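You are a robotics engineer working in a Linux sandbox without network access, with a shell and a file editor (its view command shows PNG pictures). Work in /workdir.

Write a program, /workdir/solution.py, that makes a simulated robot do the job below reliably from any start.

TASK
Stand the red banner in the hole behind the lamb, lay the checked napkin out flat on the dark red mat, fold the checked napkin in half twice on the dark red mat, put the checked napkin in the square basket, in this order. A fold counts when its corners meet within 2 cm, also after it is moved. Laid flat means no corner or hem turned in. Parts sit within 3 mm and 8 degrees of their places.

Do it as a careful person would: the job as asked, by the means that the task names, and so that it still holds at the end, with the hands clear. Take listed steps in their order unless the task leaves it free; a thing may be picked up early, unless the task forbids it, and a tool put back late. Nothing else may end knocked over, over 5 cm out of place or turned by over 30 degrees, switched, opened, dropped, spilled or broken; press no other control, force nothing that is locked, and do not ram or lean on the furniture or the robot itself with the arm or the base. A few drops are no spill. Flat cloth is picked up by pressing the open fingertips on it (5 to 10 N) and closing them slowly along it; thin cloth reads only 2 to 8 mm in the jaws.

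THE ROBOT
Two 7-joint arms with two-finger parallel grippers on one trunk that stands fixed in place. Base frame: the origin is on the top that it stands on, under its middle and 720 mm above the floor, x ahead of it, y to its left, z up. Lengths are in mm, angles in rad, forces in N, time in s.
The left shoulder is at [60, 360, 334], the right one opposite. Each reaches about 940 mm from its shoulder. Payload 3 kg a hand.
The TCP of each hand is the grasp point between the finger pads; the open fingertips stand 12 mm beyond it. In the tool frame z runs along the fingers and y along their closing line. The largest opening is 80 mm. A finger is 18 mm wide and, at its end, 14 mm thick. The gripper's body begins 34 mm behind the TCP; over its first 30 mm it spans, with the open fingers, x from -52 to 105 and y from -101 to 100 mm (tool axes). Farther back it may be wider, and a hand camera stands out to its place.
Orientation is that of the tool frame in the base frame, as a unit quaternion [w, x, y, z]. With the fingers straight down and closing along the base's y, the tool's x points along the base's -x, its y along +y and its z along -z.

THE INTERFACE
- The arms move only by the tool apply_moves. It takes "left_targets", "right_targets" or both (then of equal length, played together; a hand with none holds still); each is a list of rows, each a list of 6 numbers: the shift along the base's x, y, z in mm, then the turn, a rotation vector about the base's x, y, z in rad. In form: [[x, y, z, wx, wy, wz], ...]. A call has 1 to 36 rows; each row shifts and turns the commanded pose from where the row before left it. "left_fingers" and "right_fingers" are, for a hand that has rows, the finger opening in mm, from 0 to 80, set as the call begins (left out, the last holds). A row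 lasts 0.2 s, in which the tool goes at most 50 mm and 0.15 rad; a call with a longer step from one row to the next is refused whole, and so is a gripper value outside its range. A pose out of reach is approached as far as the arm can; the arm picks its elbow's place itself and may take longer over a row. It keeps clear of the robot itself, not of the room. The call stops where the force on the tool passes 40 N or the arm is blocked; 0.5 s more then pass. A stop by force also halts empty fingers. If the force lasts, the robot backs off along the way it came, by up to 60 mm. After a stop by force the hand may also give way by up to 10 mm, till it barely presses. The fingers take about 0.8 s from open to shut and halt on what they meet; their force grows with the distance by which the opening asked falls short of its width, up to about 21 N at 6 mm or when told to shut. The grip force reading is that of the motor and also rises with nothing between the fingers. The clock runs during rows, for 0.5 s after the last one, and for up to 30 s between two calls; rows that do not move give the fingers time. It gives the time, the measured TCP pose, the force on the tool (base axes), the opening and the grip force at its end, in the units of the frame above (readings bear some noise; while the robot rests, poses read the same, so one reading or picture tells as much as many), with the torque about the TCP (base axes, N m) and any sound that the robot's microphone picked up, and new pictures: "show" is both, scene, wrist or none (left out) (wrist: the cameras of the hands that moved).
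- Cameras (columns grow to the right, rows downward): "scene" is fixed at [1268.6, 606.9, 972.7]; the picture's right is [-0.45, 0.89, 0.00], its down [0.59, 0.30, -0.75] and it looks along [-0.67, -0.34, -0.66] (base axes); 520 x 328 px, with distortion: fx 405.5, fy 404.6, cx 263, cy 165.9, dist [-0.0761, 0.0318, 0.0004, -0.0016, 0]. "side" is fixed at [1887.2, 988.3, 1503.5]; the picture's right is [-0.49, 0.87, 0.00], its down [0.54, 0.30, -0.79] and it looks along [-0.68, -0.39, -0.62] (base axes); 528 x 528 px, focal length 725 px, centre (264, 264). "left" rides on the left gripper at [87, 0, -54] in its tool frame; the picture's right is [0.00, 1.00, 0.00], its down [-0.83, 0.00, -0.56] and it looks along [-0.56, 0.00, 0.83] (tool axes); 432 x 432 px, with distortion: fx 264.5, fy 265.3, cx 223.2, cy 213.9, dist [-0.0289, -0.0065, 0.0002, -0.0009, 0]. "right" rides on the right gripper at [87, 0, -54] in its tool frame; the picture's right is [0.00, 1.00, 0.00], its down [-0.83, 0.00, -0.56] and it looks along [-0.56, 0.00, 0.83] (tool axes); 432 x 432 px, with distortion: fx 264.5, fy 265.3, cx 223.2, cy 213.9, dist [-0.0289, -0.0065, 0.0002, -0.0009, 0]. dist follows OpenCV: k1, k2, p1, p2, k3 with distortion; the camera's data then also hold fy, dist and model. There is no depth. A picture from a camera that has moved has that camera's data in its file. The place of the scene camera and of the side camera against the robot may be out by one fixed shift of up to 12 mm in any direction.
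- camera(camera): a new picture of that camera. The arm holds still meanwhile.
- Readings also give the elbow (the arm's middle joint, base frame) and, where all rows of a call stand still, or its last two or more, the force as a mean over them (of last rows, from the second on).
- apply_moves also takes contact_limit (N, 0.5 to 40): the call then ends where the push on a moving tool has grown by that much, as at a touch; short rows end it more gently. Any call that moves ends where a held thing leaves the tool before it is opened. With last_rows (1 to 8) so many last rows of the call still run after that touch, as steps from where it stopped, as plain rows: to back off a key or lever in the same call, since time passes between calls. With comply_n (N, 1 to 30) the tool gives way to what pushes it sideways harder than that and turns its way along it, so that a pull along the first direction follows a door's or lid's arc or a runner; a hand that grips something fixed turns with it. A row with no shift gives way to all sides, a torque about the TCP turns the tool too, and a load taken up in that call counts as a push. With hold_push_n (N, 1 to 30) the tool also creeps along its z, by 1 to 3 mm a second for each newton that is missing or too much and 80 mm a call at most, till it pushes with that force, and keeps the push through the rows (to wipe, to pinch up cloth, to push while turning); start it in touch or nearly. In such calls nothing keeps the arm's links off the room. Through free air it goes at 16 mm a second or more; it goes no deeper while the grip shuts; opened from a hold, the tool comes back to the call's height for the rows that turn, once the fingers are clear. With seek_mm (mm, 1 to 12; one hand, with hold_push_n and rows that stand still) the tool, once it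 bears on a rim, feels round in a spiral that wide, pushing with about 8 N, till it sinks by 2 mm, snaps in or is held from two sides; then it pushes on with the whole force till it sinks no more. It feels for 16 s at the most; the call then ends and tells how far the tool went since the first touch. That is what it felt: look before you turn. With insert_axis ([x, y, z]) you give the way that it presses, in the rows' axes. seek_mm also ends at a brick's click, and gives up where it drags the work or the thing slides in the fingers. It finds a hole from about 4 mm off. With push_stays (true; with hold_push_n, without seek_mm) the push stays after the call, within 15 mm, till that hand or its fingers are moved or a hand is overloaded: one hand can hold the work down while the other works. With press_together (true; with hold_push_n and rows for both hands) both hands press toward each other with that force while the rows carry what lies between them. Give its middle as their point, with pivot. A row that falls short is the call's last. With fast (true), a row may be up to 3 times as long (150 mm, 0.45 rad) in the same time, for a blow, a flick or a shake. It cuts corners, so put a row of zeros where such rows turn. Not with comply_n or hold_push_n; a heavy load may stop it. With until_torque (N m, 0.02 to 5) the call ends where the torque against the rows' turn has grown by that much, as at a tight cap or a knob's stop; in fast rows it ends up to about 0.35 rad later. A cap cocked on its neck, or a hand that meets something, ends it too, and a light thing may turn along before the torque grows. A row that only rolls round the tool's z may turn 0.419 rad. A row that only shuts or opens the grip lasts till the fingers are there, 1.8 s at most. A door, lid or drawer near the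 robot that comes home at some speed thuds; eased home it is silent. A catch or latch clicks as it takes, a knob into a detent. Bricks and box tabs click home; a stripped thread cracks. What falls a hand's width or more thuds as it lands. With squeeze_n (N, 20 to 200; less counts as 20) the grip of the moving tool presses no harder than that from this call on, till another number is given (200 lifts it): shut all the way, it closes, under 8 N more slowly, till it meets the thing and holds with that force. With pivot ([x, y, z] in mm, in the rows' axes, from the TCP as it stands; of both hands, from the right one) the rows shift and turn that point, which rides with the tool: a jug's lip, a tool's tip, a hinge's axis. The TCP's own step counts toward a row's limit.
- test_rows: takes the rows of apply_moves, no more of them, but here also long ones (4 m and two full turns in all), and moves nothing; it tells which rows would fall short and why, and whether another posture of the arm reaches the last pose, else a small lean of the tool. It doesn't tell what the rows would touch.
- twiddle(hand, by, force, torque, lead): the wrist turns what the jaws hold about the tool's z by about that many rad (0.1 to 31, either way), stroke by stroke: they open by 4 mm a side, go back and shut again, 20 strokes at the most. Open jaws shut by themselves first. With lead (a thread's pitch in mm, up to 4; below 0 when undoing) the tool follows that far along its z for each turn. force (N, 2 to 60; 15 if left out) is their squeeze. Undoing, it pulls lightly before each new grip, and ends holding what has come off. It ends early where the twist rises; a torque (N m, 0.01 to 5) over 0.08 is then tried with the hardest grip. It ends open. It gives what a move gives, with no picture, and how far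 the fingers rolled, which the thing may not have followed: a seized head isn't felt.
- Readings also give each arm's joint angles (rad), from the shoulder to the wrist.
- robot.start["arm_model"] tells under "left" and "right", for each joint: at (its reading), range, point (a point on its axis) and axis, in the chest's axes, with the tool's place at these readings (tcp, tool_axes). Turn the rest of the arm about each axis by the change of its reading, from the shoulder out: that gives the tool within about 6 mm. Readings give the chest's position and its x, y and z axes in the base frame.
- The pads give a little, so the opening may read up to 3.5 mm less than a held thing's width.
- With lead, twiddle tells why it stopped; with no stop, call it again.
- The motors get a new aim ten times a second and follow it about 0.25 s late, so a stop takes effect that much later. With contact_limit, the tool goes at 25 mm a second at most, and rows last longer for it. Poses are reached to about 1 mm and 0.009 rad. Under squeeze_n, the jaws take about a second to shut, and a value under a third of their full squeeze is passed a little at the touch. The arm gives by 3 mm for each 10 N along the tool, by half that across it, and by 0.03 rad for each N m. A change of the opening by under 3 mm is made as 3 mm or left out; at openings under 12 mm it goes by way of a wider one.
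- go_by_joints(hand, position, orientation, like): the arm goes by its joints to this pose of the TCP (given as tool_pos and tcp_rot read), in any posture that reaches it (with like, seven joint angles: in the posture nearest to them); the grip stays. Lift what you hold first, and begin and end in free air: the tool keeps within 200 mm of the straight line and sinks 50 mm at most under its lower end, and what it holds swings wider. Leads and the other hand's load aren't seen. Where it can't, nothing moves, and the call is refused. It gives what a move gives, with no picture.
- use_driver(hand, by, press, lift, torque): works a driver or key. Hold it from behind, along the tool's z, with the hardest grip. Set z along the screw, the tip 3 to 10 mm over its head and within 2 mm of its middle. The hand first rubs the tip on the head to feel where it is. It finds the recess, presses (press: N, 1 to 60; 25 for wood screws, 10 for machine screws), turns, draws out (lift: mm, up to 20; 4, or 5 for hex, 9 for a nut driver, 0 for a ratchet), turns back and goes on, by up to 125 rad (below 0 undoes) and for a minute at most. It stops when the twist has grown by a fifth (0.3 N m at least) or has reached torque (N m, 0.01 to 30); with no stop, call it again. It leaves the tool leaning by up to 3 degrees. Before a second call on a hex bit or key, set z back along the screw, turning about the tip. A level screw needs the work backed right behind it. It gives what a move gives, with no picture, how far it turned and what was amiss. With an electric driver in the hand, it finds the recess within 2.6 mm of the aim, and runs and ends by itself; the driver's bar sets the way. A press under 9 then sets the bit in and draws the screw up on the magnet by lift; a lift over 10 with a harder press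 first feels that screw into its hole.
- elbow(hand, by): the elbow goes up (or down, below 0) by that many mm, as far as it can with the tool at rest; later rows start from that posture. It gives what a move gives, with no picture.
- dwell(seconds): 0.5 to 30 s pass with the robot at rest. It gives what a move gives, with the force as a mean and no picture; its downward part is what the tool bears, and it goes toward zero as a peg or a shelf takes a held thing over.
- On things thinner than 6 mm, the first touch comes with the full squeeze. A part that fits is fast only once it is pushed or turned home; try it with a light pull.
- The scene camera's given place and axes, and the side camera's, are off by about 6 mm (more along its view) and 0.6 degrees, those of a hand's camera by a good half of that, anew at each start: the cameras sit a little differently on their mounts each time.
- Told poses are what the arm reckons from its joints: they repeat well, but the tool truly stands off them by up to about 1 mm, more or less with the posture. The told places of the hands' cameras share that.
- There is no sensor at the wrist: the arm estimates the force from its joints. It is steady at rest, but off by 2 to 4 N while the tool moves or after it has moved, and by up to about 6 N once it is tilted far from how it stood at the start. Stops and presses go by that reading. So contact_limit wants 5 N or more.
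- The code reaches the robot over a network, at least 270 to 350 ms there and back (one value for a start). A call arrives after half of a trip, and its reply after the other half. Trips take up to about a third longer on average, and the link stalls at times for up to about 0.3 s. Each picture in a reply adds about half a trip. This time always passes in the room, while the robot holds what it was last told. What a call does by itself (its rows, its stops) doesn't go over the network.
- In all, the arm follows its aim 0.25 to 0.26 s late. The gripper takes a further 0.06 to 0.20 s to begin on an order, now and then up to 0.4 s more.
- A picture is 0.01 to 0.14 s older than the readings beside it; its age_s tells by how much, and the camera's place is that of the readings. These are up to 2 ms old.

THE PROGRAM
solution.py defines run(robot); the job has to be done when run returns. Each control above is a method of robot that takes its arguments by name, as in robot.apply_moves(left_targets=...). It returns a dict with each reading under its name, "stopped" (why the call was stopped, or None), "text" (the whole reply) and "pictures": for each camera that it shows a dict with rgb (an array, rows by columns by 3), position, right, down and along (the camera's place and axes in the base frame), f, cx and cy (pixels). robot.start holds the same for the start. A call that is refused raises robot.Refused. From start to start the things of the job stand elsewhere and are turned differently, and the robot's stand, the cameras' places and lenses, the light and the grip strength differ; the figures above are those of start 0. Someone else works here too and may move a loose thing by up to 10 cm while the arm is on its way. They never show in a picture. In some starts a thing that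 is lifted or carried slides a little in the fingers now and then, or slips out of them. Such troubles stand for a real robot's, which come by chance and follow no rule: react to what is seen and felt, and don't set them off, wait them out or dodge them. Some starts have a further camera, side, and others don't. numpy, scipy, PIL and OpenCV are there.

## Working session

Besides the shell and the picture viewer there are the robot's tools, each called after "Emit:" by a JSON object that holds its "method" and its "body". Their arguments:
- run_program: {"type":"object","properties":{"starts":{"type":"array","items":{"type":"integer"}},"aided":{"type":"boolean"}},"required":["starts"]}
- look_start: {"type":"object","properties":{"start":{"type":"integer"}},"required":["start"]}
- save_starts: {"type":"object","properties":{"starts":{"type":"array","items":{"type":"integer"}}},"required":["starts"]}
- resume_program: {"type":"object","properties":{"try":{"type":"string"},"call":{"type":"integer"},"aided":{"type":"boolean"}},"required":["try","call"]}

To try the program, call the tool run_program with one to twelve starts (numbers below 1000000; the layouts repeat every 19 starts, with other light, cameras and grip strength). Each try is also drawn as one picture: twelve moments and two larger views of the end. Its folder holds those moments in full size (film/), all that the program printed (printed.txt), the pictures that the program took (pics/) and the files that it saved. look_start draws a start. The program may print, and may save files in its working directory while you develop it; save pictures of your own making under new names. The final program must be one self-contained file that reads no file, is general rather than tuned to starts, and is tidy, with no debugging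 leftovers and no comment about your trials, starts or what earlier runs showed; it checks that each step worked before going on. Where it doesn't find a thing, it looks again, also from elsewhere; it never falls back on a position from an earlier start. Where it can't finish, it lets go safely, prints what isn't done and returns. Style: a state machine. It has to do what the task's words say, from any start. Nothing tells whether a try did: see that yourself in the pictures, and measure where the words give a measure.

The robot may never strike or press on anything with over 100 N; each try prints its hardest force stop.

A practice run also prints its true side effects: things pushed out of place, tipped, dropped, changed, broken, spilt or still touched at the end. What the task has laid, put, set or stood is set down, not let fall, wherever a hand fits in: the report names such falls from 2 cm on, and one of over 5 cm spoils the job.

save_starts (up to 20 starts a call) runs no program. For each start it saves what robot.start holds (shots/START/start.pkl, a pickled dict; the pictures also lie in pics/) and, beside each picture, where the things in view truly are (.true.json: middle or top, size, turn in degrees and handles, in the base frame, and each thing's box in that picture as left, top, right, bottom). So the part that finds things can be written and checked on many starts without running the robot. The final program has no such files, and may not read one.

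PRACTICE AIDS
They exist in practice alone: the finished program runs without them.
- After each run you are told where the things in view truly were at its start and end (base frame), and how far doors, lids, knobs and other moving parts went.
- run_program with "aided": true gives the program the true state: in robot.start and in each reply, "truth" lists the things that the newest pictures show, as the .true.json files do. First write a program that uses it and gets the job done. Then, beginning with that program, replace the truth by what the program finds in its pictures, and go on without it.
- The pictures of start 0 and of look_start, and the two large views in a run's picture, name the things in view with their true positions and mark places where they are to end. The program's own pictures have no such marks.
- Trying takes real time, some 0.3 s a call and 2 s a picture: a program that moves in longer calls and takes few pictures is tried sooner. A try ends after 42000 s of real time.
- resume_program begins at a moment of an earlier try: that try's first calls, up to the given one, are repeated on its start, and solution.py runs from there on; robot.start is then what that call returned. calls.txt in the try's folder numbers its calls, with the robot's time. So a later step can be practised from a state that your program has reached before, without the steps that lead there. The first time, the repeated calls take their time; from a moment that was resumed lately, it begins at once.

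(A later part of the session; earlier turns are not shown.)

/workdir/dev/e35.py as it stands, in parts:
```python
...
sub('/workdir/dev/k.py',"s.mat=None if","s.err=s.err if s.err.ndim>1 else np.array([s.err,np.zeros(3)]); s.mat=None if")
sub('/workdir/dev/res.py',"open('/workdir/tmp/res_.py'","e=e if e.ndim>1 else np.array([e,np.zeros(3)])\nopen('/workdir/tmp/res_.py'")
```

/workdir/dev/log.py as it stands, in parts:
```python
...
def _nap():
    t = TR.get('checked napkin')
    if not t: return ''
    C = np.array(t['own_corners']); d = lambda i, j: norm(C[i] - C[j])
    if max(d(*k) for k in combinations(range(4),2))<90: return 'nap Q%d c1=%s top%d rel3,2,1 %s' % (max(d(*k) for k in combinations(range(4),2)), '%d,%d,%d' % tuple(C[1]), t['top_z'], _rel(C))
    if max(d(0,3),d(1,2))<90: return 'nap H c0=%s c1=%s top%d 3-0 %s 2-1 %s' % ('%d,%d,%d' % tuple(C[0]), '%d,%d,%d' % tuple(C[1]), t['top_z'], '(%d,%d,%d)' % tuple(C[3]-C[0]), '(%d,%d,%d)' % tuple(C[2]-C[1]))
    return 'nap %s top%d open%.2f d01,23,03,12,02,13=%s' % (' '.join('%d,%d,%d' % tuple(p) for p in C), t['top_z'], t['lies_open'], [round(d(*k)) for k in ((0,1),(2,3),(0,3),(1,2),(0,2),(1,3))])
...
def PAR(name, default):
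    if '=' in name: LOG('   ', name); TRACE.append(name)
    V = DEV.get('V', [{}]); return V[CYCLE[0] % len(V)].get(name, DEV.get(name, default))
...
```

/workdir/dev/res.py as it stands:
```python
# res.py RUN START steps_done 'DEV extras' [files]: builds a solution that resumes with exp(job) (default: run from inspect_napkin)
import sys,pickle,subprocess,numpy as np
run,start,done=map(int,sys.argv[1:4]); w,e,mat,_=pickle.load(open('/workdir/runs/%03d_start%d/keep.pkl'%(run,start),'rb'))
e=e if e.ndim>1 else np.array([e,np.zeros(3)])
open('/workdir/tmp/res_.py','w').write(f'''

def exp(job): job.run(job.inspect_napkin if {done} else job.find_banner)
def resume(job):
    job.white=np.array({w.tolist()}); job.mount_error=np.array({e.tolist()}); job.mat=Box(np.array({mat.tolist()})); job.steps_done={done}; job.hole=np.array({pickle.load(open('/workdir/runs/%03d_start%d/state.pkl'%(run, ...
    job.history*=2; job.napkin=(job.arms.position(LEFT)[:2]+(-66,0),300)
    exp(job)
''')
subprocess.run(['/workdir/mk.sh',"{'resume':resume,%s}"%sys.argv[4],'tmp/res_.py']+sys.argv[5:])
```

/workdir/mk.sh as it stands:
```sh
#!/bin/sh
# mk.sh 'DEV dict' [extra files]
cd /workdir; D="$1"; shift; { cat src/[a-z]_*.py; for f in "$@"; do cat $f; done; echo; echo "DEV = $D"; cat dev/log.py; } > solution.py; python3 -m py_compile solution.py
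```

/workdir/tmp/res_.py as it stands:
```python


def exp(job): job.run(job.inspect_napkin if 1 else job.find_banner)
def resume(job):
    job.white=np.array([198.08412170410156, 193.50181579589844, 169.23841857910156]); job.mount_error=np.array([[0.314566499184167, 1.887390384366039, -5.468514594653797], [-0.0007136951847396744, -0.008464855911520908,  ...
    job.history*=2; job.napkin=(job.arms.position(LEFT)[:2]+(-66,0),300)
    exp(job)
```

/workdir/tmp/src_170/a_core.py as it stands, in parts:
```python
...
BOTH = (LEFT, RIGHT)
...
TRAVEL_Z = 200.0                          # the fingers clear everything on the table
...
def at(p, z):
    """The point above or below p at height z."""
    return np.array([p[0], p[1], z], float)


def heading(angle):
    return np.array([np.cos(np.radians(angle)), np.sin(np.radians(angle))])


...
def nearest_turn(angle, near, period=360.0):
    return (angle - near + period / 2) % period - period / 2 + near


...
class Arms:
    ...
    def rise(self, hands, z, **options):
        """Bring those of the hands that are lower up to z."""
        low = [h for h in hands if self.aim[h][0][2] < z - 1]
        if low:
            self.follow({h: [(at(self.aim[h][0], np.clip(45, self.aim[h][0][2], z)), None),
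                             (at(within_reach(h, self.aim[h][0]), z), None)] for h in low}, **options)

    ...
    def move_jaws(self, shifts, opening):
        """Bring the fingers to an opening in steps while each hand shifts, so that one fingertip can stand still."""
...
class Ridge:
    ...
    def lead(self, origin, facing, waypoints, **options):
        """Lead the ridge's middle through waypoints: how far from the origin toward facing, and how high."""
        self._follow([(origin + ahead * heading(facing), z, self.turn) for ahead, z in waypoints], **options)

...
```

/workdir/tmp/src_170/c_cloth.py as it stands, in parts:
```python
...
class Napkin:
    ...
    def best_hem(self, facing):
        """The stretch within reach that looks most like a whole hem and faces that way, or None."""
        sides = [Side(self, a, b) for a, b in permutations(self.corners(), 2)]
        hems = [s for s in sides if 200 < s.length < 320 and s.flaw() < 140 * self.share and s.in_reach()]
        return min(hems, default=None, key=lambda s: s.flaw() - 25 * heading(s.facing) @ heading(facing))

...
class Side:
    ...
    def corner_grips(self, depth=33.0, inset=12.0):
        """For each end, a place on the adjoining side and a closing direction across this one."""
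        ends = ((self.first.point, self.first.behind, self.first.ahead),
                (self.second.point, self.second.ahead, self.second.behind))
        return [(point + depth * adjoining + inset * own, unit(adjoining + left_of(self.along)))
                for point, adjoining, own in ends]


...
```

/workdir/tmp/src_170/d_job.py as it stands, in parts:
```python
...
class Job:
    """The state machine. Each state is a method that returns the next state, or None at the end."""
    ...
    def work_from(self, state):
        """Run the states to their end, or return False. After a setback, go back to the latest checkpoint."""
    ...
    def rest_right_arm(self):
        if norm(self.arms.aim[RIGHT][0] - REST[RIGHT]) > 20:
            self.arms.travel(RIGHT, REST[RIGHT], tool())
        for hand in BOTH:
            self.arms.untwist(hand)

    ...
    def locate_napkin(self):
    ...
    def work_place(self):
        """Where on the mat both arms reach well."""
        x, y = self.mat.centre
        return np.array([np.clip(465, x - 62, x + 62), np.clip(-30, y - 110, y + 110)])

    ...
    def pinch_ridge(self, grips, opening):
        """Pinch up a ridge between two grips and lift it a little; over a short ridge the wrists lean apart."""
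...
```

View /workdir/tmp/m.png

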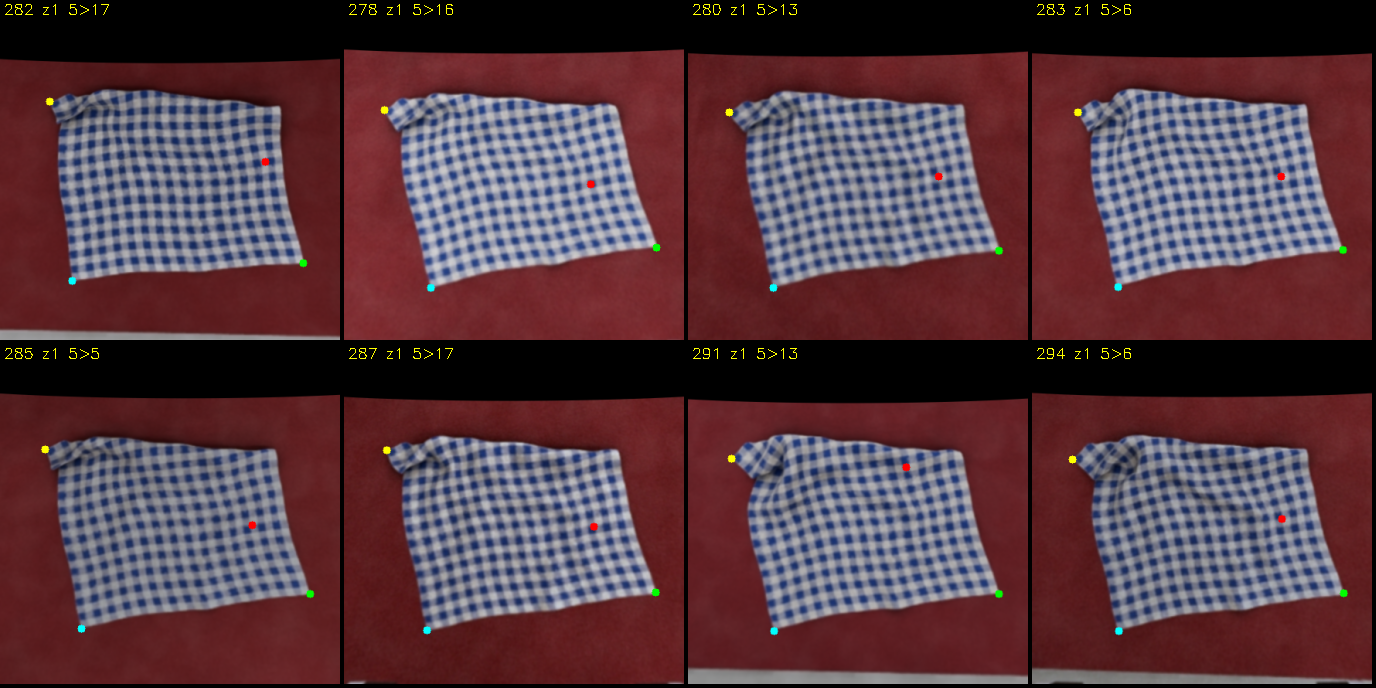

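```bash
cd /workdir; grep -H "== spread_napkin" -B8 runs/170_start282/log.txt runs/171_start287/log.txt runs/167_start272/log.txt | grep "==" | cut -c1-150; sed -n '/== spread_napkin/,/== fold_once/p' runs/170_start282/log.txt | cut -c1-200
python3 - <<'E'
s=open('/workdir/dev/res.py').read()
s=s.replace("job.run(job.inspect_napkin if {done} else job.find_banner)","job.work_from(job.inspect_napkin if {done} else job.seek_hole)")
open('/workdir/dev/res.py','w').write(s)
E
cat > dev/x61.py <<'E'

def spread_napkin(self):
    arms, hem = self.arms, self.napkin.best_hem(self.trailing)
    ridge = self.pinch_ridge(hem.corner_grips(), 47)
    ridge.turn, facing = (-90, 0) if nearest_turn(hem.facing - ridge.turn, 0) > 0 else (0, -90)
    place = self.work_place()
    for w in PAR('up', [(-30, 200), (-170, 310), (-170, 310)]): ridge.lead(place, facing, [w], step=25)
    for w in PAR('down', [(-170, 270), (-125, 225), (45, 75)]): ridge.lead(place, facing, [w], step=20)
    ridge.lead(place, facing, [(108, 36), (98, 25), (100, 20), (100, 16), (112, 16)], step=[20, 4, 2, 0.8, 4])
    arms.move_jaws({h: at(38 * heading(facing), 0) for h in BOTH}, 66)
    arms.rise(BOTH, TRAVEL_Z, step=25)
    self.napkin, self.trailing = (place, 425), facing + 180
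    self.rest_right_arm(); self.locate_napkin(); print(_nap())
    raise Stop
Job.spread_napkin = spread_napkin
E
python3 dev/res.py 170 282 1 "'pics':['spread_napkin'],'down':[(-120,280),(-70,250),(0,180),(60,85)]" dev/x61.py
```

```text
runs/170_start282/log.txt-== inspect_napkin after call 31
runs/170_start282/log.txt:== spread_napkin after call 34
runs/171_start287/log.txt-== inspect_napkin after call 29
runs/171_start287/log.txt:== spread_napkin after call 32
runs/167_start272/log.txt-== inspect_napkin after call 29
runs/167_start272/log.txt:== spread_napkin after call 32
== spread_napkin after call 34
  #35 t113 l [540.1, 36.7, 199.7] F[1, -2, -1] w46.8 j0.3 
  #36 t118 r [560.0, -234.7, 200.3] F[-1, -3, 1] w47.1 j-0.1 
  #37 t120 l [539.2, 36.9, 50.2] F[1, -1, -1] w46.8 j0.2 | r [559.8, -234.6, 50.9] F[0, -2, 0] w47.1 j-0.0 
  #38 t123 l [541.6, 37.9, 17.8] F[-1, 1, 5] w46.8 j0.2 | r [560.8, -234.3, 17.7] F[0, -2, 3] w47.1 j-0.0 
  #39 t130 l [542.1, 37.5, 17.7] F[1, -2, 4] w2.5 j0.2 | r [561.1, -234.2, 17.6] F[1, -2, 4] w2.2 j-0.0 
  #40 t132 l [541.5, 38.5, 33.6] F[1, -1, -1] w2.2 j0.2 | r [559.8, -234.4, 33.9] F[0, -2, 0] w2.2 j-0.0 
  #41 t136 l [295.1, 100.4, 309.5] F[0, -1, 0] w2.2 j0.4 | r [295.1, -175.0, 309.6] F[0, -1, 1] w2.2 j0.1 
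  #42 t144 l [574.0, 99.5, 17.9] F[-1, 0, 4] w2.2 j0.2 | r [573.5, -174.4, 17.5] F[-4, -1, 4] w2.2 j-0.0 
  #43 t145 l [577.4, 100.2, 17.8] F[-3, -2, 5] w2.2 j0.2 | r [577.8, -174.1, 17.6] F[-3, -1, 5] w2.2 j-0.0 
  #44 t147 l [585.3, 99.9, 17.8] F[-3, 1, 4] w15.5 j0.2 | r [585.9, -174.6, 17.3] F[-3, 0, 4] w14.3 j-0.0 
  #45 t148 l [592.9, 100.4, 17.9] F[-2, -1, 4] w27.6 j0.2 | r [592.4, -174.6, 17.2] F[-5, 0, 4] w27.3 j-0.0 
  #46 t149 l [600.6, 99.9, 18.0] F[-3, -1, 4] w40.3 j0.2 | r [600.6, -174.6, 17.3] F[-3, 2, 4] w40.0 j-0.0 
  #47 t151 l [608.7, 99.9, 17.5] F[-1, -1, 4] w53.6 j0.2 | r [607.9, -174.6, 17.2] F[-4, 0, 4] w53.6 j-0.0 
  #48 t152 l [615.8, 99.8, 17.4] F[-2, -1, 5] w66.3 j0.2 | r [615.4, -175.0, 17.2] F[-4, 0, 4] w66.0 j-0.0 
  #49 t154 l [615.1, 100.0, 198.9] F[1, -1, 0] w65.7 j0.3 | r [615.5, -174.9, 199.5] F[0, -1, 1] w65.4 j-0.0 
== inspect_napkin after call 49
  #50 t159 r [520.8, -479.4, 299.2] F[0, 1, -1] w65.4 j-0.3 
  #51 t163 l [531.2, -38.1, 303.1] F[1, 0, -1] w79.7 j0.3 
      nap 628,115,5 336,103,17 334,-191,12 629,-184,5 top17 open1.00 d01,23,03,12,02,13=[292, 295, 299, 294, 424, 410]
   seen share 0.956 box [301. 310.] sides [(298, 8, 91), (297, 11, 82), (300, 6, 82), (296, 8, 84)] corners [[628.0, -183.0], [628.0, 114.0], [331.0, 107.0], [332.0, -192.0]]
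== fold_once after call 51
```

Emit:
{"method": "resume_program", "body": {"try": "170_start282", "call": 34, "aided": true}}

```text
start 282: the program ran to its end; ended at 179 s after 23 calls; force stops 0; side effects: none; picture: runs/172_start282/film.png
truly, at the start (base frame, mm): plaster lamb middle [229.0, 228.0, 40.0], turned -163.0 degrees; easter banner middle [341.0, 224.0, 73.0], turned -95.0 degrees; checked napkin middle [599.0, 322.0, 11.0], its own corners [[504.0, 440.0, 1.0], [507.0, 224.0, 1.0], [690.0, 192.0, 1.0], [683.0, 427.0, 1.0]], 48% lying open; dark red mat top [404.0, -149.0, 4.0], turned -91.0 degrees; square basket top [361.0, 413.0, 5.0], turned -90.0 degrees; square basket middle [361.0, 413.0, 15.0], turned -90.0 degrees; white egg middle [546.0, 742.0, 71.0], turned 0.0 degrees; dark red mat middle [404.0, -149.0, 2.0], turned -91.0 degrees; white egg middle [494.0, 794.0, 71.0], turned 0.0 degrees; dye bowl middle [290.0, 750.0, 80.0], turned 0.0 degrees; banner block middle [343.0, 251.0, 12.0], turned -95.0 degrees; boiled egg tray middle [520.0, 820.0, 50.0], turned 90.0 degrees
truly, at the end (base frame, mm): plaster lamb middle [228.0, 228.0, 40.0], turned -163.0 degrees; easter banner middle [294.0, 228.0, 71.0], turned -31.0 degrees; checked napkin middle [498.0, -45.0, 7.0], its own corners [[624.0, 114.0, 5.0], [362.0, 104.0, 12.0], [360.0, -192.0, 7.0], [621.0, -180.0, 5.0]], 88% lying open; dark red mat top [404.0, -149.0, 4.0], turned -91.0 degrees; square basket top [361.0, 413.0, 5.0], turned -90.0 degrees; small t-shirt middle [369.0, -584.0, 52.0], its own corners (two of the hem, then the upper outer ends) [[479.0, -559.0, 55.0], [476.0, -634.0, 49.0], [397.0, -651.0, 51.0], [400.0, -521.0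, 52.0]], the middle of its top edge [480.0, -582.0, 51.0], 29% lying open; folded t-shirt middle [376.0, -582.0, 31.0], turned -89.0 degrees; folded t-shirt middle [387.0, -589.0, 10.0], turned -91.0 degrees; dark red mat middle [404.0, -149.0, 2.0], turned -91.0 degrees
nap 624,114,5 362,104,12 360,-192,7 621,-180,5 top28 open0.88 d01,23,03,12,02,13=[262, 261, 294, 296, 404, 384]
[0.77] spre t=179 real 147
```

```bash
cd /workdir; cut -c1-130 runs/172_start282/log.txt | head -50; ls runs/172_start282/pics | head -60 | tr '\n' ' '
```

```text
== inspect_napkin after call 0
  #1 t111 l [528.0, -108.8, 211.8] F[1, 0, 0] w80.0 j0.2 
      plaster lamb [228.0, 228.0, 40.0] -163.0 0 [0.0, 80.0]
      easter banner [294.0, 228.0, 71.0] -31.0 3 [1.0, 141.0]
      nap 572,57,5 441,8,5 363,-271,5 595,-242,5 top32 open0.77 d01,23,03,12,02,13=[140, 234, 300, 290, 389, 294]
      dark red mat [404.0, -149.0, 2.0] -91.0 0 [0.0, 4.0]
   seen share 0.739 box [248. 307.] sides [(301, 5, 91), (206, 12, 77), (303, 19, 88), (233, 11, 92)] corners [[595.0, -242.0], [5
== spread_napkin after call 1
  #2 t116 l [540.6, 38.1, 200.1] F[0, -2, -1] w46.8 j0.3 
      banner block [342.0, 252.0, 12.0] -94.0 0 [0.0, 24.0]
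  #3 t120 r [559.9, -234.4, 200.5] F[0, -2, -1] w47.1 j-0.1 
  #4 t122 l [540.2, 37.7, 50.1] F[0, 0, 0] w46.8 j0.2 | r [559.7, -234.9, 50.8] F[1, 0, -1] w47.1 j-0.0 
      square basket [361.0, 413.0, 15.0] -90.0 0 [0.0, 30.0]
  #5 t126 l [542.1, 38.6, 17.7] F[0, 0, 6] w46.8 j0.2 | r [561.0, -234.2, 17.4] F[1, -1, 5] w46.8 j-0.0 
      nap 572,57,4 441,8,5 363,-271,5 595,-242,4 top32 open0.77 d01,23,03,12,02,13=[140, 234, 300, 290, 389, 294]
  #6 t134 l [542.3, 38.1, 17.7] F[2, 0, 4] w2.2 j0.2 | r [561.2, -233.9, 17.3] F[-1, -2, 7] w2.2 j-0.0 
      nap 553,54,4 442,8,5 357,-273,5 575,-244,4 top32 open0.72 d01,23,03,12,02,13=[120, 220, 299, 294, 381, 285]
  #7 t136 l [541.6, 38.7, 34.3] F[1, -1, -2] w2.2 j0.2 | r [560.6, -234.3, 34.2] F[0, -1, -2] w2.2 j-0.0 
      nap 545,54,7 442,8,5 357,-273,5 567,-244,7 top35 open0.69 d01,23,03,12,02,13=[113, 212, 299, 294, 377, 281]
  #8 t139 l [434.9, 100.6, 199.8] F[0, -1, -1] w2.2 j0.4 | r [435.3, -175.2, 200.0] F[-2, 0, 0] w2.2 j0.0 
      nap 440,115,173 476,38,5 391,-216,5 440,-186,173 top201 open0.27 d01,23,03,12,02,13=[188, 178, 301, 268, 374, 282]
  #9 t142 l [295.1, 101.0, 310.5] F[1, -2, -2] w2.2 j0.4 | r [295.2, -174.6, 309.8] F[1, -1, -2] w2.2 j0.1 
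      nap 301,115,284 290,99,47 275,-190,47 300,-186,283 top311 open0.12 d01,23,03,12,02,13=[238, 237, 301, 289, 387, 370]
  #10 t143 l [295.3, 101.0, 310.3] F[1, -2, -2] w2.2 j0.4 | r [295.7, -174.6, 310.0] F[1, -1, -2] w2.2 j0.1 
      nap 301,115,283 289,98,47 303,-190,46 300,-186,283 top311 open0.08 d01,23,03,12,02,13=[237, 237, 301, 288, 386, 369]
  #11 t145 l [345.5, 101.5, 280.0] F[-1, -1, 1] w2.2 j0.4 | r [345.5, -174.7, 280.3] F[0, -1, 0] w2.2 j0.0 
      nap 350,115,253 361,98,17 368,-190,17 350,-186,253 top281 open0.14 d01,23,03,12,02,13=[237, 237, 301, 288, 386, 369]
  #12 t147 l [395.3, 100.6, 250.2] F[0, 0, -1] w2.2 j0.4 | r [396.2, -175.0, 249.8] F[-1, -1, 1] w2.2 j0.0 
      nap 401,115,223 353,99,5 350,-191,5 401,-186,223 top251 open0.22 d01,23,03,12,02,13=[224, 224, 301, 290, 379, 362]
  #13 t150 l [465.6, 100.8, 180.1] F[0, -1, 0] w2.2 j0.4 | r [465.9, -174.4, 180.5] F[-2, -2, 1] w2.2 j-0.0 
      nap 471,115,153 354,101,12 357,-192,7 471,-185,153 top181 open0.42 d01,23,03,12,02,13=[184, 185, 300, 293, 359, 340]
  #14 t152 l [525.4, 100.5, 85.1] F[0, 0, 0] w2.2 j0.3 | r [525.9, -174.7, 85.5] F[0, -2, 0] w2.2 j-0.0 
      nap 531,115,59 354,101,12 357,-192,7 531,-185,58 top86 open0.66 d01,23,03,12,02,13=[184, 181, 300, 293, 357, 339]
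  #15 t157 l [577.7, 100.4, 18.4] F[-4, -1, 6] w2.2 j0.2 | r [577.9, -174.3, 18.5] F[-4, 0, 4] w2.2 j-0.0 
      nap 591,115,4 356,102,12 357,-192,6 592,-184,5 top26 open0.82 d01,23,03,12,02,13=[235, 235, 299, 294, 386, 371]
  #16 t159 l [586.1, 100.6, 18.4] F[1, -1, 5] w14.3 j0.2 | r [584.4, -174.4, 18.1] F[-2, 0, 6] w13.3 j-0.0 
      nap 607,116,5 361,104,12 358,-191,7 605,-184,5 top24 open0.85 d01,23,03,12,02,13=[246, 247, 300, 295, 395, 378]
  #17 t161 l [593.1, 100.5, 18.3] F[-2, -2, 4] w27.6 j0.2 | r [592.5, -174.6, 18.3] F[-2, 0, 5] w27.6 j-0.0 
      nap 617,114,4 361,104,12 358,-191,7 616,-181,5 top24 open0.87 d01,23,03,12,02,13=[256, 258, 295, 295, 400, 382]
  #18 t163 l [600.1, 100.6, 18.2] F[-2, -2, 4] w40.9 j0.2 | r [600.1, -174.6, 17.9] F[-2, 0, 6] w41.2 j-0.0 
      nap 626,114,4 361,104,12 358,-191,7 618,-181,5 top23 open0.88 d01,23,03,12,02,13=[265, 260, 295, 295, 406, 384]
  #19 t165 l [608.0, 100.6, 18.3] F[-2, -1, 4] w53.3 j0.2 | r [607.9, -175.1, 18.0] F[-3, 0, 8] w53.6 j-0.0 
      nap 622,114,5 361,104,12 358,-192,7 620,-181,5 top23 open0.88 d01,23,03,12,02,13=[261, 262, 295, 296, 404, 385]
  #20 t166 l [615.7, 100.6, 18.2] F[0, 0, 4] w66.7 j0.2 | r [616.0, -174.8, 17.9] F[-3, 0, 6] w66.0 j-0.0 
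      nap 624,114,5 362,104,12 360,-192,7 621,-181,5 top24 open0.88 d01,23,03,12,02,13=[262, 261, 295, 296, 404, 385]
  #21 t169 l [615.4, 100.4, 200.3] F[0, 0, -2] w66.3 j0.3 | r [615.7, -175.2, 200.0] F[0, 0, 0] w65.7 j-0.1 
      nap 624,114,5 362,104,12 360,-192,7 621,-180,5 top28 open0.88 d01,23,03,12,02,13=[262, 261, 294, 296, 404, 384]
  #22 t174 r [520.9, -478.8, 300.1] F[-2, -1, -2] w65.7 j-0.3 
  #23 t179 l [531.6, -37.8, 304.4] F[0, 0, 0] w80.0 j0.2 
050_left.json 050_left.png 052_left.json 052_left.png 053_left.json 053_left.png 053_scene.json 053_scene.png 054_right.json 054_right.png 054_scene.json 054_scene.png 055_left.json 055_left.png 055_right.json 055_right.png 055_scene.json 055_scene.png 056_left.json 056_left.png 056_right.json 056_right.png 056_scene.json 056_scene.png 057_left.json 057_left.png 057_right.json 057_right.png 057_scene.json 057_scene.png 058_left.json 058_left.png 058_right.json 058_right.png 058_scene.json 058_scene.png 059_left.json 059_left.png 059_right.json 059_right.png 059_scene.json 059_scene.png 060_left.json 060_left.png 060_right.json 060_right.png 060_scene.json 060_scene.png 061_left.json 061_left.png 061_right.json 061_right.png 061_scene.json 061_scene.png 062_left.json 062_left.png 062_right.json 062_right.png 062_scene.json 062_scene.png 
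```

```bash
cd /workdir; cat src/b_vision.py
```

```text
# ---------------------------------------------------------------- pictures

class View:
    """A picture of the left hand's camera with its geometry; the table's grey has colour 1, 1, 1."""

    def __init__(self, reply, white, mount_error):
        picture = reply['pictures'][LEFT]
        w, x, y, z = reply['left_tcp_rot']
        self.tool_rotation = Rotation.from_quat([x, y, z, w]).as_matrix()
        self.tool_position = np.array(reply['left_tool_pos'], float)
        self.pads = self.tool_position + self.tool_rotation @ PADS_IN_TOOL
        shift, tilt = mount_error @ self.tool_rotation.T
        tilt = Rotation.from_rotvec(tilt)
        self.origin = self.pads + tilt.apply(picture['position'] + shift - self.pads)
        self.axes = tilt.apply([picture['right'], picture['down'], picture['along']])
        self.focal = picture['f']
        self.lens = np.array([[self.focal, 0, picture['cx']],
                              [0, picture.get('fy') or self.focal, picture['cy']], [0, 0, 1.0]])
        dist = picture.get('dist')
        self.dist = np.zeros(5) if dist is None else np.array(dist, float)
        self.rgb = cv2.GaussianBlur((np.asarray(picture['rgb']) / white).astype(np.float32), (0, 0), 0.6)
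        self.clear = self._past_fingers(reply['left_gripper_width'])

    def _past_fingers(self, opening):
        """The pixels that the hand itself does not hide."""
        clear = np.ones(self.rgb.shape[:2], np.uint8)
        half = opening / 2 - 4
        tips = np.array([[11.0, -half, 13.0], [11.0, half, 13.0]]) @ self.tool_rotation.T
        (left, row), (right, _) = self.pixel(self.tool_position + tips).astype(int)
        clear[row:, :left] = clear[row:, right:] = clear[row + 115:] = 0
        return clear

    def pixel(self, points):
        local = (np.asarray(points, float) - self.origin) @ self.axes.T
        depth = np.maximum(local[..., 2], 1e-3)
        x, y = np.clip(local[..., 0] / depth, -3, 3), np.clip(local[..., 1] / depth, -3, 3)
        k1, k2, p1, p2, k3 = self.dist
        r2 = np.minimum(x * x + y * y, 2.0)
        gain = 1 + r2 * (k1 + r2 * (k2 + r2 * k3))
        bent = np.stack([x * gain + 2 * p1 * x * y + p2 * (r2 + 2 * x * x),
                         y * gain + 2 * p2 * x * y + p1 * (r2 + 2 * y * y)], -1)
        return bent * np.diag(self.lens)[:2] + self.lens[:2, 2]

    def ray(self, pixels):
        pixels = np.asarray(pixels, float)
        flat = cv2.undistortPoints(pixels.reshape(-1, 1, 2), self.lens, self.dist).reshape(-1, 2)
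        rays = np.c_[flat, np.ones(len(flat))] @ self.axes
        return (rays / np.linalg.norm(rays, axis=1, keepdims=True)).reshape(pixels.shape[:-1] + (3,))

    def on_level(self, pixels, z):
        rays = self.ray(pixels)
        return self.origin + rays * (z - self.origin[2]) / np.minimum(rays[..., 2:], -1e-3)

    def scale(self, point):
        """Pixels per mm at a point."""
        return self.focal / max((point - self.origin) @ self.axes[2], 1.0)

    def sample(self, grid):
        """The colours at a grid of points, and which of the points are in clear view."""
        u, v = np.moveaxis(self.pixel(grid).astype(np.float32), -1, 0)
        return (cv2.remap(self.rgb, u, v, cv2.INTER_LINEAR),
                cv2.remap(self.clear, u, v, cv2.INTER_NEAREST) > 0)


class Plan:
    """A square of a view, redrawn from straight above at the level of its centre."""

    def __init__(self, view, centre, half, cell=1.0):
        self.low, self.cell = np.asarray(centre[:2], float) - half, cell
        ticks = np.arange(0, 2 * half, cell)
        x, y = np.meshgrid(ticks + self.low[0], ticks + self.low[1])
        self.rgb, self.seen = view.sample(np.dstack([x, y, np.full_like(x, centre[2])]))

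    def disc(self, diameter):
        size = int(diameter / self.cell) | 1
        return cv2.getStructuringElement(cv2.MORPH_ELLIPSE, (size, size))

    def closed(self, mask, diameter):
        return cv2.morphologyEx(mask.astype(np.uint8), cv2.MORPH_CLOSE, self.disc(diameter)) > 0

    def opened(self, mask, diameter):
        return cv2.morphologyEx(mask.astype(np.uint8), cv2.MORPH_OPEN, self.disc(diameter)) > 0

    def within(self, polygon):
        mask = np.zeros(self.seen.shape, np.uint8)
        return cv2.fillPoly(mask, [np.round((polygon - self.low) / self.cell).astype(np.int32)], 1) > 0

    def outlines(self, mask):
        """The outlines of a mask's patches in the base frame, anticlockwise, the largest first."""
        found = cv2.findContours(mask.astype(np.uint8), cv2.RETR_EXTERNAL, cv2.CHAIN_APPROX_NONE)[0]
        found = sorted(found, key=cv2.contourArea, reverse=True)
        return [c[::-1, 0] * self.cell + self.low for c in found]


class Box:
    """The smallest rectangle round an outline; size[0] runs along yaw, which lies near the base's x."""

    def __init__(self, outline):
        self.yaw = nearest_turn(cv2.minAreaRect(outline.astype(np.float32))[2], 0, 90)
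        self.axes = np.array([heading(self.yaw), heading(self.yaw + 90)])
        local = outline @ self.axes.T
        self.size = local.max(0) - local.min(0)
        self.centre = (local.max(0) + local.min(0)) / 2 @ self.axes

    def facing(self, about):
        """The outward bearing of the side that faces most nearly that way."""
        return nearest_turn(self.yaw, about, 90)

    def corners(self, margin=0.0):
        signs = np.array([[-1, -1], [1, -1], [1, 1], [-1, 1]])
        return self.centre + signs * (self.size / 2 + margin) @ self.axes

    def nearest(self, point, margin):
        half = self.size / 2 + margin
        return self.centre + np.clip((point - self.centre) @ self.axes.T, -half, half) @ self.axes

    def holds(self, points, margin=0.0):
        return bool((np.abs((points - self.centre) @ self.axes.T) <= self.size / 2 + margin).all())


def area(outline):
    return cv2.contourArea(outline.astype(np.float32))


def centroid(outline):
    moments = cv2.moments(outline.astype(np.float32))
    return np.array([moments['m10'], moments['m01']]) / moments['m00']


def channels(rgb):
    return np.moveaxis(rgb, -1, 0)


def is_red(rgb):
    r, g, b = channels(rgb)
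    return (g < 0.55 * r) & (b < 0.6 * r) & (r > 0.12)


def is_green(rgb):
    r, g, b = channels(rgb)
    return (g > 1.25 * r) & (g > 1.5 * b) & (g > r + 0.06)


def is_yellow(rgb, dimmest=0.5):
    r, g, b = channels(rgb)
    return (g > 0.52 * r) & (g < r) & (b < 0.36 * g) & (r > dimmest)


def is_wood(rgb, palest):
    r, g, b = channels(rgb)
    return (g > 0.55 * r) & (g < 0.92 * r) & (b < palest * r) & (r > 0.5)


def is_brown(rgb):
    r, g, b = channels(rgb)
    return (g > 0.5 * r) & (g < 0.87 * r) & (b < 0.78 * r) & (r < 0.75)


def is_blue(rgb):
    r, _, b = channels(rgb)
    return b > 1.2 * r + 0.04


def patches(mask, least):
    """The pixels (column, row) of each connected patch of a mask, the largest first."""
    labels, _ = ndimage.label(mask)
    found = []
    for number, (rows, columns) in enumerate(ndimage.find_objects(labels), 1):
        pixels = np.argwhere(labels[rows, columns] == number)[:, ::-1] + (columns.start, rows.start)
        if len(pixels) >= least:
            found.append(pixels)
    return sorted(found, key=len, reverse=True)


def triangulate(sightings):
    """The point nearest to the rays of some (view, pixel) pairs, and by how much they miss it."""
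    across = [(np.eye(3) - np.outer(v.ray(p), v.ray(p)), v.origin) for v, p in sightings]
    point = np.linalg.lstsq(sum(m for m, _ in across), sum(m @ o for m, o in across), rcond=None)[0]
    return point, max(norm(m @ (point - o)) for m, o in across)


def table_colour(view):
    """The colour of the grey table under the camera, or None."""
    plan = Plan(view, at(view.origin, 0), 260, 4)
    colours = plan.rgb[plan.seen]
    colours = colours[(colours.min(1) > 0.55 * colours.max(1)) & (colours.min(1) > 45)]
    if len(colours) < 500:
        return None
    return np.median(colours / colours[:, 1:2], 0) * np.percentile(colours[:, 1], 60)


def find_mount_error(view):
    """How far the camera sits from its told place, from the open black pads seen against the mat."""
    r, g, _ = channels(view.rgb)
    redness = r - g
    dark = (redness < 0.5 * np.median(redness[view.clear > 0])) & (g < 0.42)
    dark[:int(view.lens[1, 2]) + 40] = False
    pads = patches(ndimage.binary_opening(dark, np.ones((5, 5))), 1200)
    if len(pads) != 2:
        return None
    first, second = view.ray(sorted((p.mean(0) for p in pads), key=lambda p: p[0])) @ view.tool_rotation
    far = np.linalg.lstsq(np.c_[-first, second], [0, PADS_APART, 0], rcond=None)[0]
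    camera = (view.origin - view.tool_position) @ view.tool_rotation
    error = PADS_IN_TOOL - camera - (first * far[0] + second * far[1]) / 2
    return error if norm(error) < 18 else None


def find_mount_tilt(view, seen, true):
    """The camera's turn about the finger pads, in tool axes, that takes a point as seen to its true place."""
    return np.cross(unit(seen - view.pads), unit(true - view.pads)) @ view.tool_rotation


def find_mat(view):
    """The box round as much of the mat as the view shows, or None."""
    plan = Plan(view, at(view.origin, MAT_TOP), 480, 2)
    outlines = plan.outlines(plan.opened(is_red(plan.rgb) & plan.seen, 24))
    if not outlines or area(outlines[0]) < 22000:
        return None
    return Box(outlines[0])


def find_basket(view):
    """The box round the basket's rim, or None. The pale floor beyond the table must not count as wood."""
    plan = Plan(view, at(view.origin, BASKET_RIM), 440, 2)
    boxes = []
    for palest in (0.7, 0.62, 0.55):
        wood = ndimage.binary_fill_holes(plan.closed(plan.opened(is_wood(plan.rgb, palest) & plan.seen, 4), 22))
        boxes += [Box(outline) for mask in (plan.opened(wood, 50), wood) for outline in plan.outlines(mask)[:3]]
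    boxes = [box for box in boxes if np.abs(box.size - BASKET_SIDE).max() < 15]
    return min(boxes, key=lambda box: norm(box.size - BASKET_SIDE), default=None)


def find_hole(view):
    """The mouth of the hole, a black disc in the lamb's green base, or None."""
    green = is_green(view.rgb)
    brightness = view.rgb[..., 1]
    dark = brightness < 0.45 * ndimage.grey_closing(brightness, 19)
    rows, columns = np.indices(green.shape)
    for pixels in patches(dark & (view.clear > 0), 8):
        centre = pixels.mean(0)
        radius = HOLE_RADIUS * view.scale(view.on_level(centre, HOLE_TOP))
        if not 0.3 < len(pixels) / (np.pi * radius ** 2) < 1.8:
            continue
        for _ in range(3):
            distance = np.hypot(columns - centre[0], rows - centre[1])
            ring = (distance > radius + 1.5) & (distance < radius + 3)
            weight = np.clip(0.8 - brightness / max(np.median(brightness[ring]), 0.01), 1e-6, 0.6)
            centre = np.array(ndimage.center_of_mass(weight * (distance < radius + 2.5))[::-1])
        if green[ring].mean() > 0.65 and dark[ring].mean() < 0.05:
            return view.on_level(centre, HOLE_TOP)
    return None


def find_lamb(view):
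    """Roughly where the lamb's green base is, or None."""
    plan = Plan(view, at(view.origin, HOLE_TOP), 440, 2)
    for outline in plan.outlines(plan.closed(is_green(plan.rgb) & plan.seen, 30)):
        box = Box(outline)
        if area(outline) > 700 and box.size.max() < 150 and box.size.min() < 85:
            return box.centre
    return None


def find_block(view):
    """Roughly where the dark block is that the banner first stands in, or None."""
    plan = Plan(view, at(view.origin, BLOCK_TOP), 440, 2)
    solid = plan.opened(plan.closed(plan.opened(is_brown(plan.rgb) & plan.seen, 10), 16), 26)
    for outline in plan.outlines(solid):
        box = Box(outline)
        if area(outline) > 1300 and box.size.max() < 95:
            return box.centre
    return None


def yellow_spots(view, near, z, reach):
    """The small yellow patches that would lie within reach of a place if they were at height z."""
    spots = []
    for pixels in patches(is_yellow(view.rgb) & (view.clear > 0), 12):
        place = view.on_level(pixels.mean(0), z)
        if np.ptp(pixels, axis=0).max() / view.scale(place) < 34 and norm(place[:2] - near[:2]) < reach:
            spots.append(pixels.mean(0))
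    return spots


def find_ball(views, near):
    """The ball on top of an upright banner that stands at about a given place, or None."""
    sightings = [(view, pixel) for view in views for pixel in yellow_spots(view, near, BALL_HEIGHT, 35)]
    fits = [triangulate(pair) for pair in combinations(sightings, 2) if pair[0][0] is not pair[1][0]]
    fits = [(miss + 0.3 * abs(point[2] - BALL_HEIGHT), point) for point, miss in fits]
    miss, point = min(fits, key=lambda fit: fit[0], default=(np.inf, None))
    return point if miss < 3.5 else None


def find_flag(views, ball):
    """The bearing of an upright banner's flag, from the yellow cross on it, or None."""
    offsets = [(view.on_level(pixel, CROSS_HEIGHT) - ball)[:2]
               for view in views for pixel in yellow_spots(view, ball, CROSS_HEIGHT, CROSS_OUT + 7)
               if norm(pixel - view.pixel(ball)) > 1.5 * BALL_RADIUS * view.scale(ball)]
    offsets = [offset for offset in offsets if norm(offset) > CROSS_OUT - 7]
    return bearing(np.mean(offsets, 0)) if offsets else None


def find_held_ball(view):
    """The pixel of the ball of a banner between the fingers, or None."""
    yellow = is_yellow(view.rgb, dimmest=0.15)
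    yellow[:int(view.pixel(view.tool_position)[1]) - 40] = False
    depth = ndimage.distance_transform_edt(ndimage.binary_fill_holes(yellow))
    if depth.max() < 12:
        return None
    return np.argwhere(depth > depth.max() - 1.5).mean(0)[::-1]


def find_foot(view):
    """The pixel of the middle of a held pole's foot, seen against the lamb's base, or None."""
    r, g, b = channels(view.rgb)
    wood = np.minimum(r, 1.4 * g) - b
    column, row = view.pixel(view.tool_position + view.tool_rotation @ [9, 0, 16]).astype(int)
    strip = np.zeros(wood.shape, bool)
    strip[:row, column - 26:column + 27] = True
    poles = [p for p in patches(strip & (wood > 0.3), 300) if p[:, 1].max() > row - 25]
    if not poles:
        return None
    top = poles[0][:, 1].min()
    middle = int(round(poles[0][poles[0][:, 1] < top + 8, 0].mean()))
    if top < 8:
        return None
    across = wood[top + 4:top + 9, middle - 9:middle + 10].mean(0)
    weight = np.clip(across / across.max() - 0.35, 0, 0.3)
    along = wood[top - 6:top + 7, middle - 1:middle + 2].mean(1)
    behind, level = along[:3].mean(), along[-3:].mean()
    if level < behind + 0.15 or weight[0] + weight[-1] > 0.2:
        return None
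    end = top + 6.5 - np.clip((along - behind) / (level - behind) * 2 - 0.5, 0, 1).sum()
    radius = POLE_RADIUS * view.scale(view.tool_position - (POLE_LENGTH - GRIP_BELOW_BALL) * UP)
    return np.array([middle + weight @ np.arange(-9, 10) / weight.sum(), end + radius])


def find_held_pole(view):
    """The foot and the upward axis of a pole that runs through the TCP, or None."""
    ball_pixel, foot_pixel = find_held_ball(view), find_foot(view)
    if ball_pixel is None or foot_pixel is None:
        return None
    to_ball, to_foot = view.ray([ball_pixel, foot_pixel])
    axis = UP
    for _ in range(8):
        ball = to_ball * np.linalg.lstsq(np.c_[to_ball, -axis], view.tool_position - view.origin, rcond=None)[0][0]
        along = ball @ to_foot
        foot = to_foot * (along + np.sqrt(max(POLE_LENGTH ** 2 - ball @ ball + along ** 2, 0)))
        axis = unit(ball - foot)
    return view.origin + foot, axis
```

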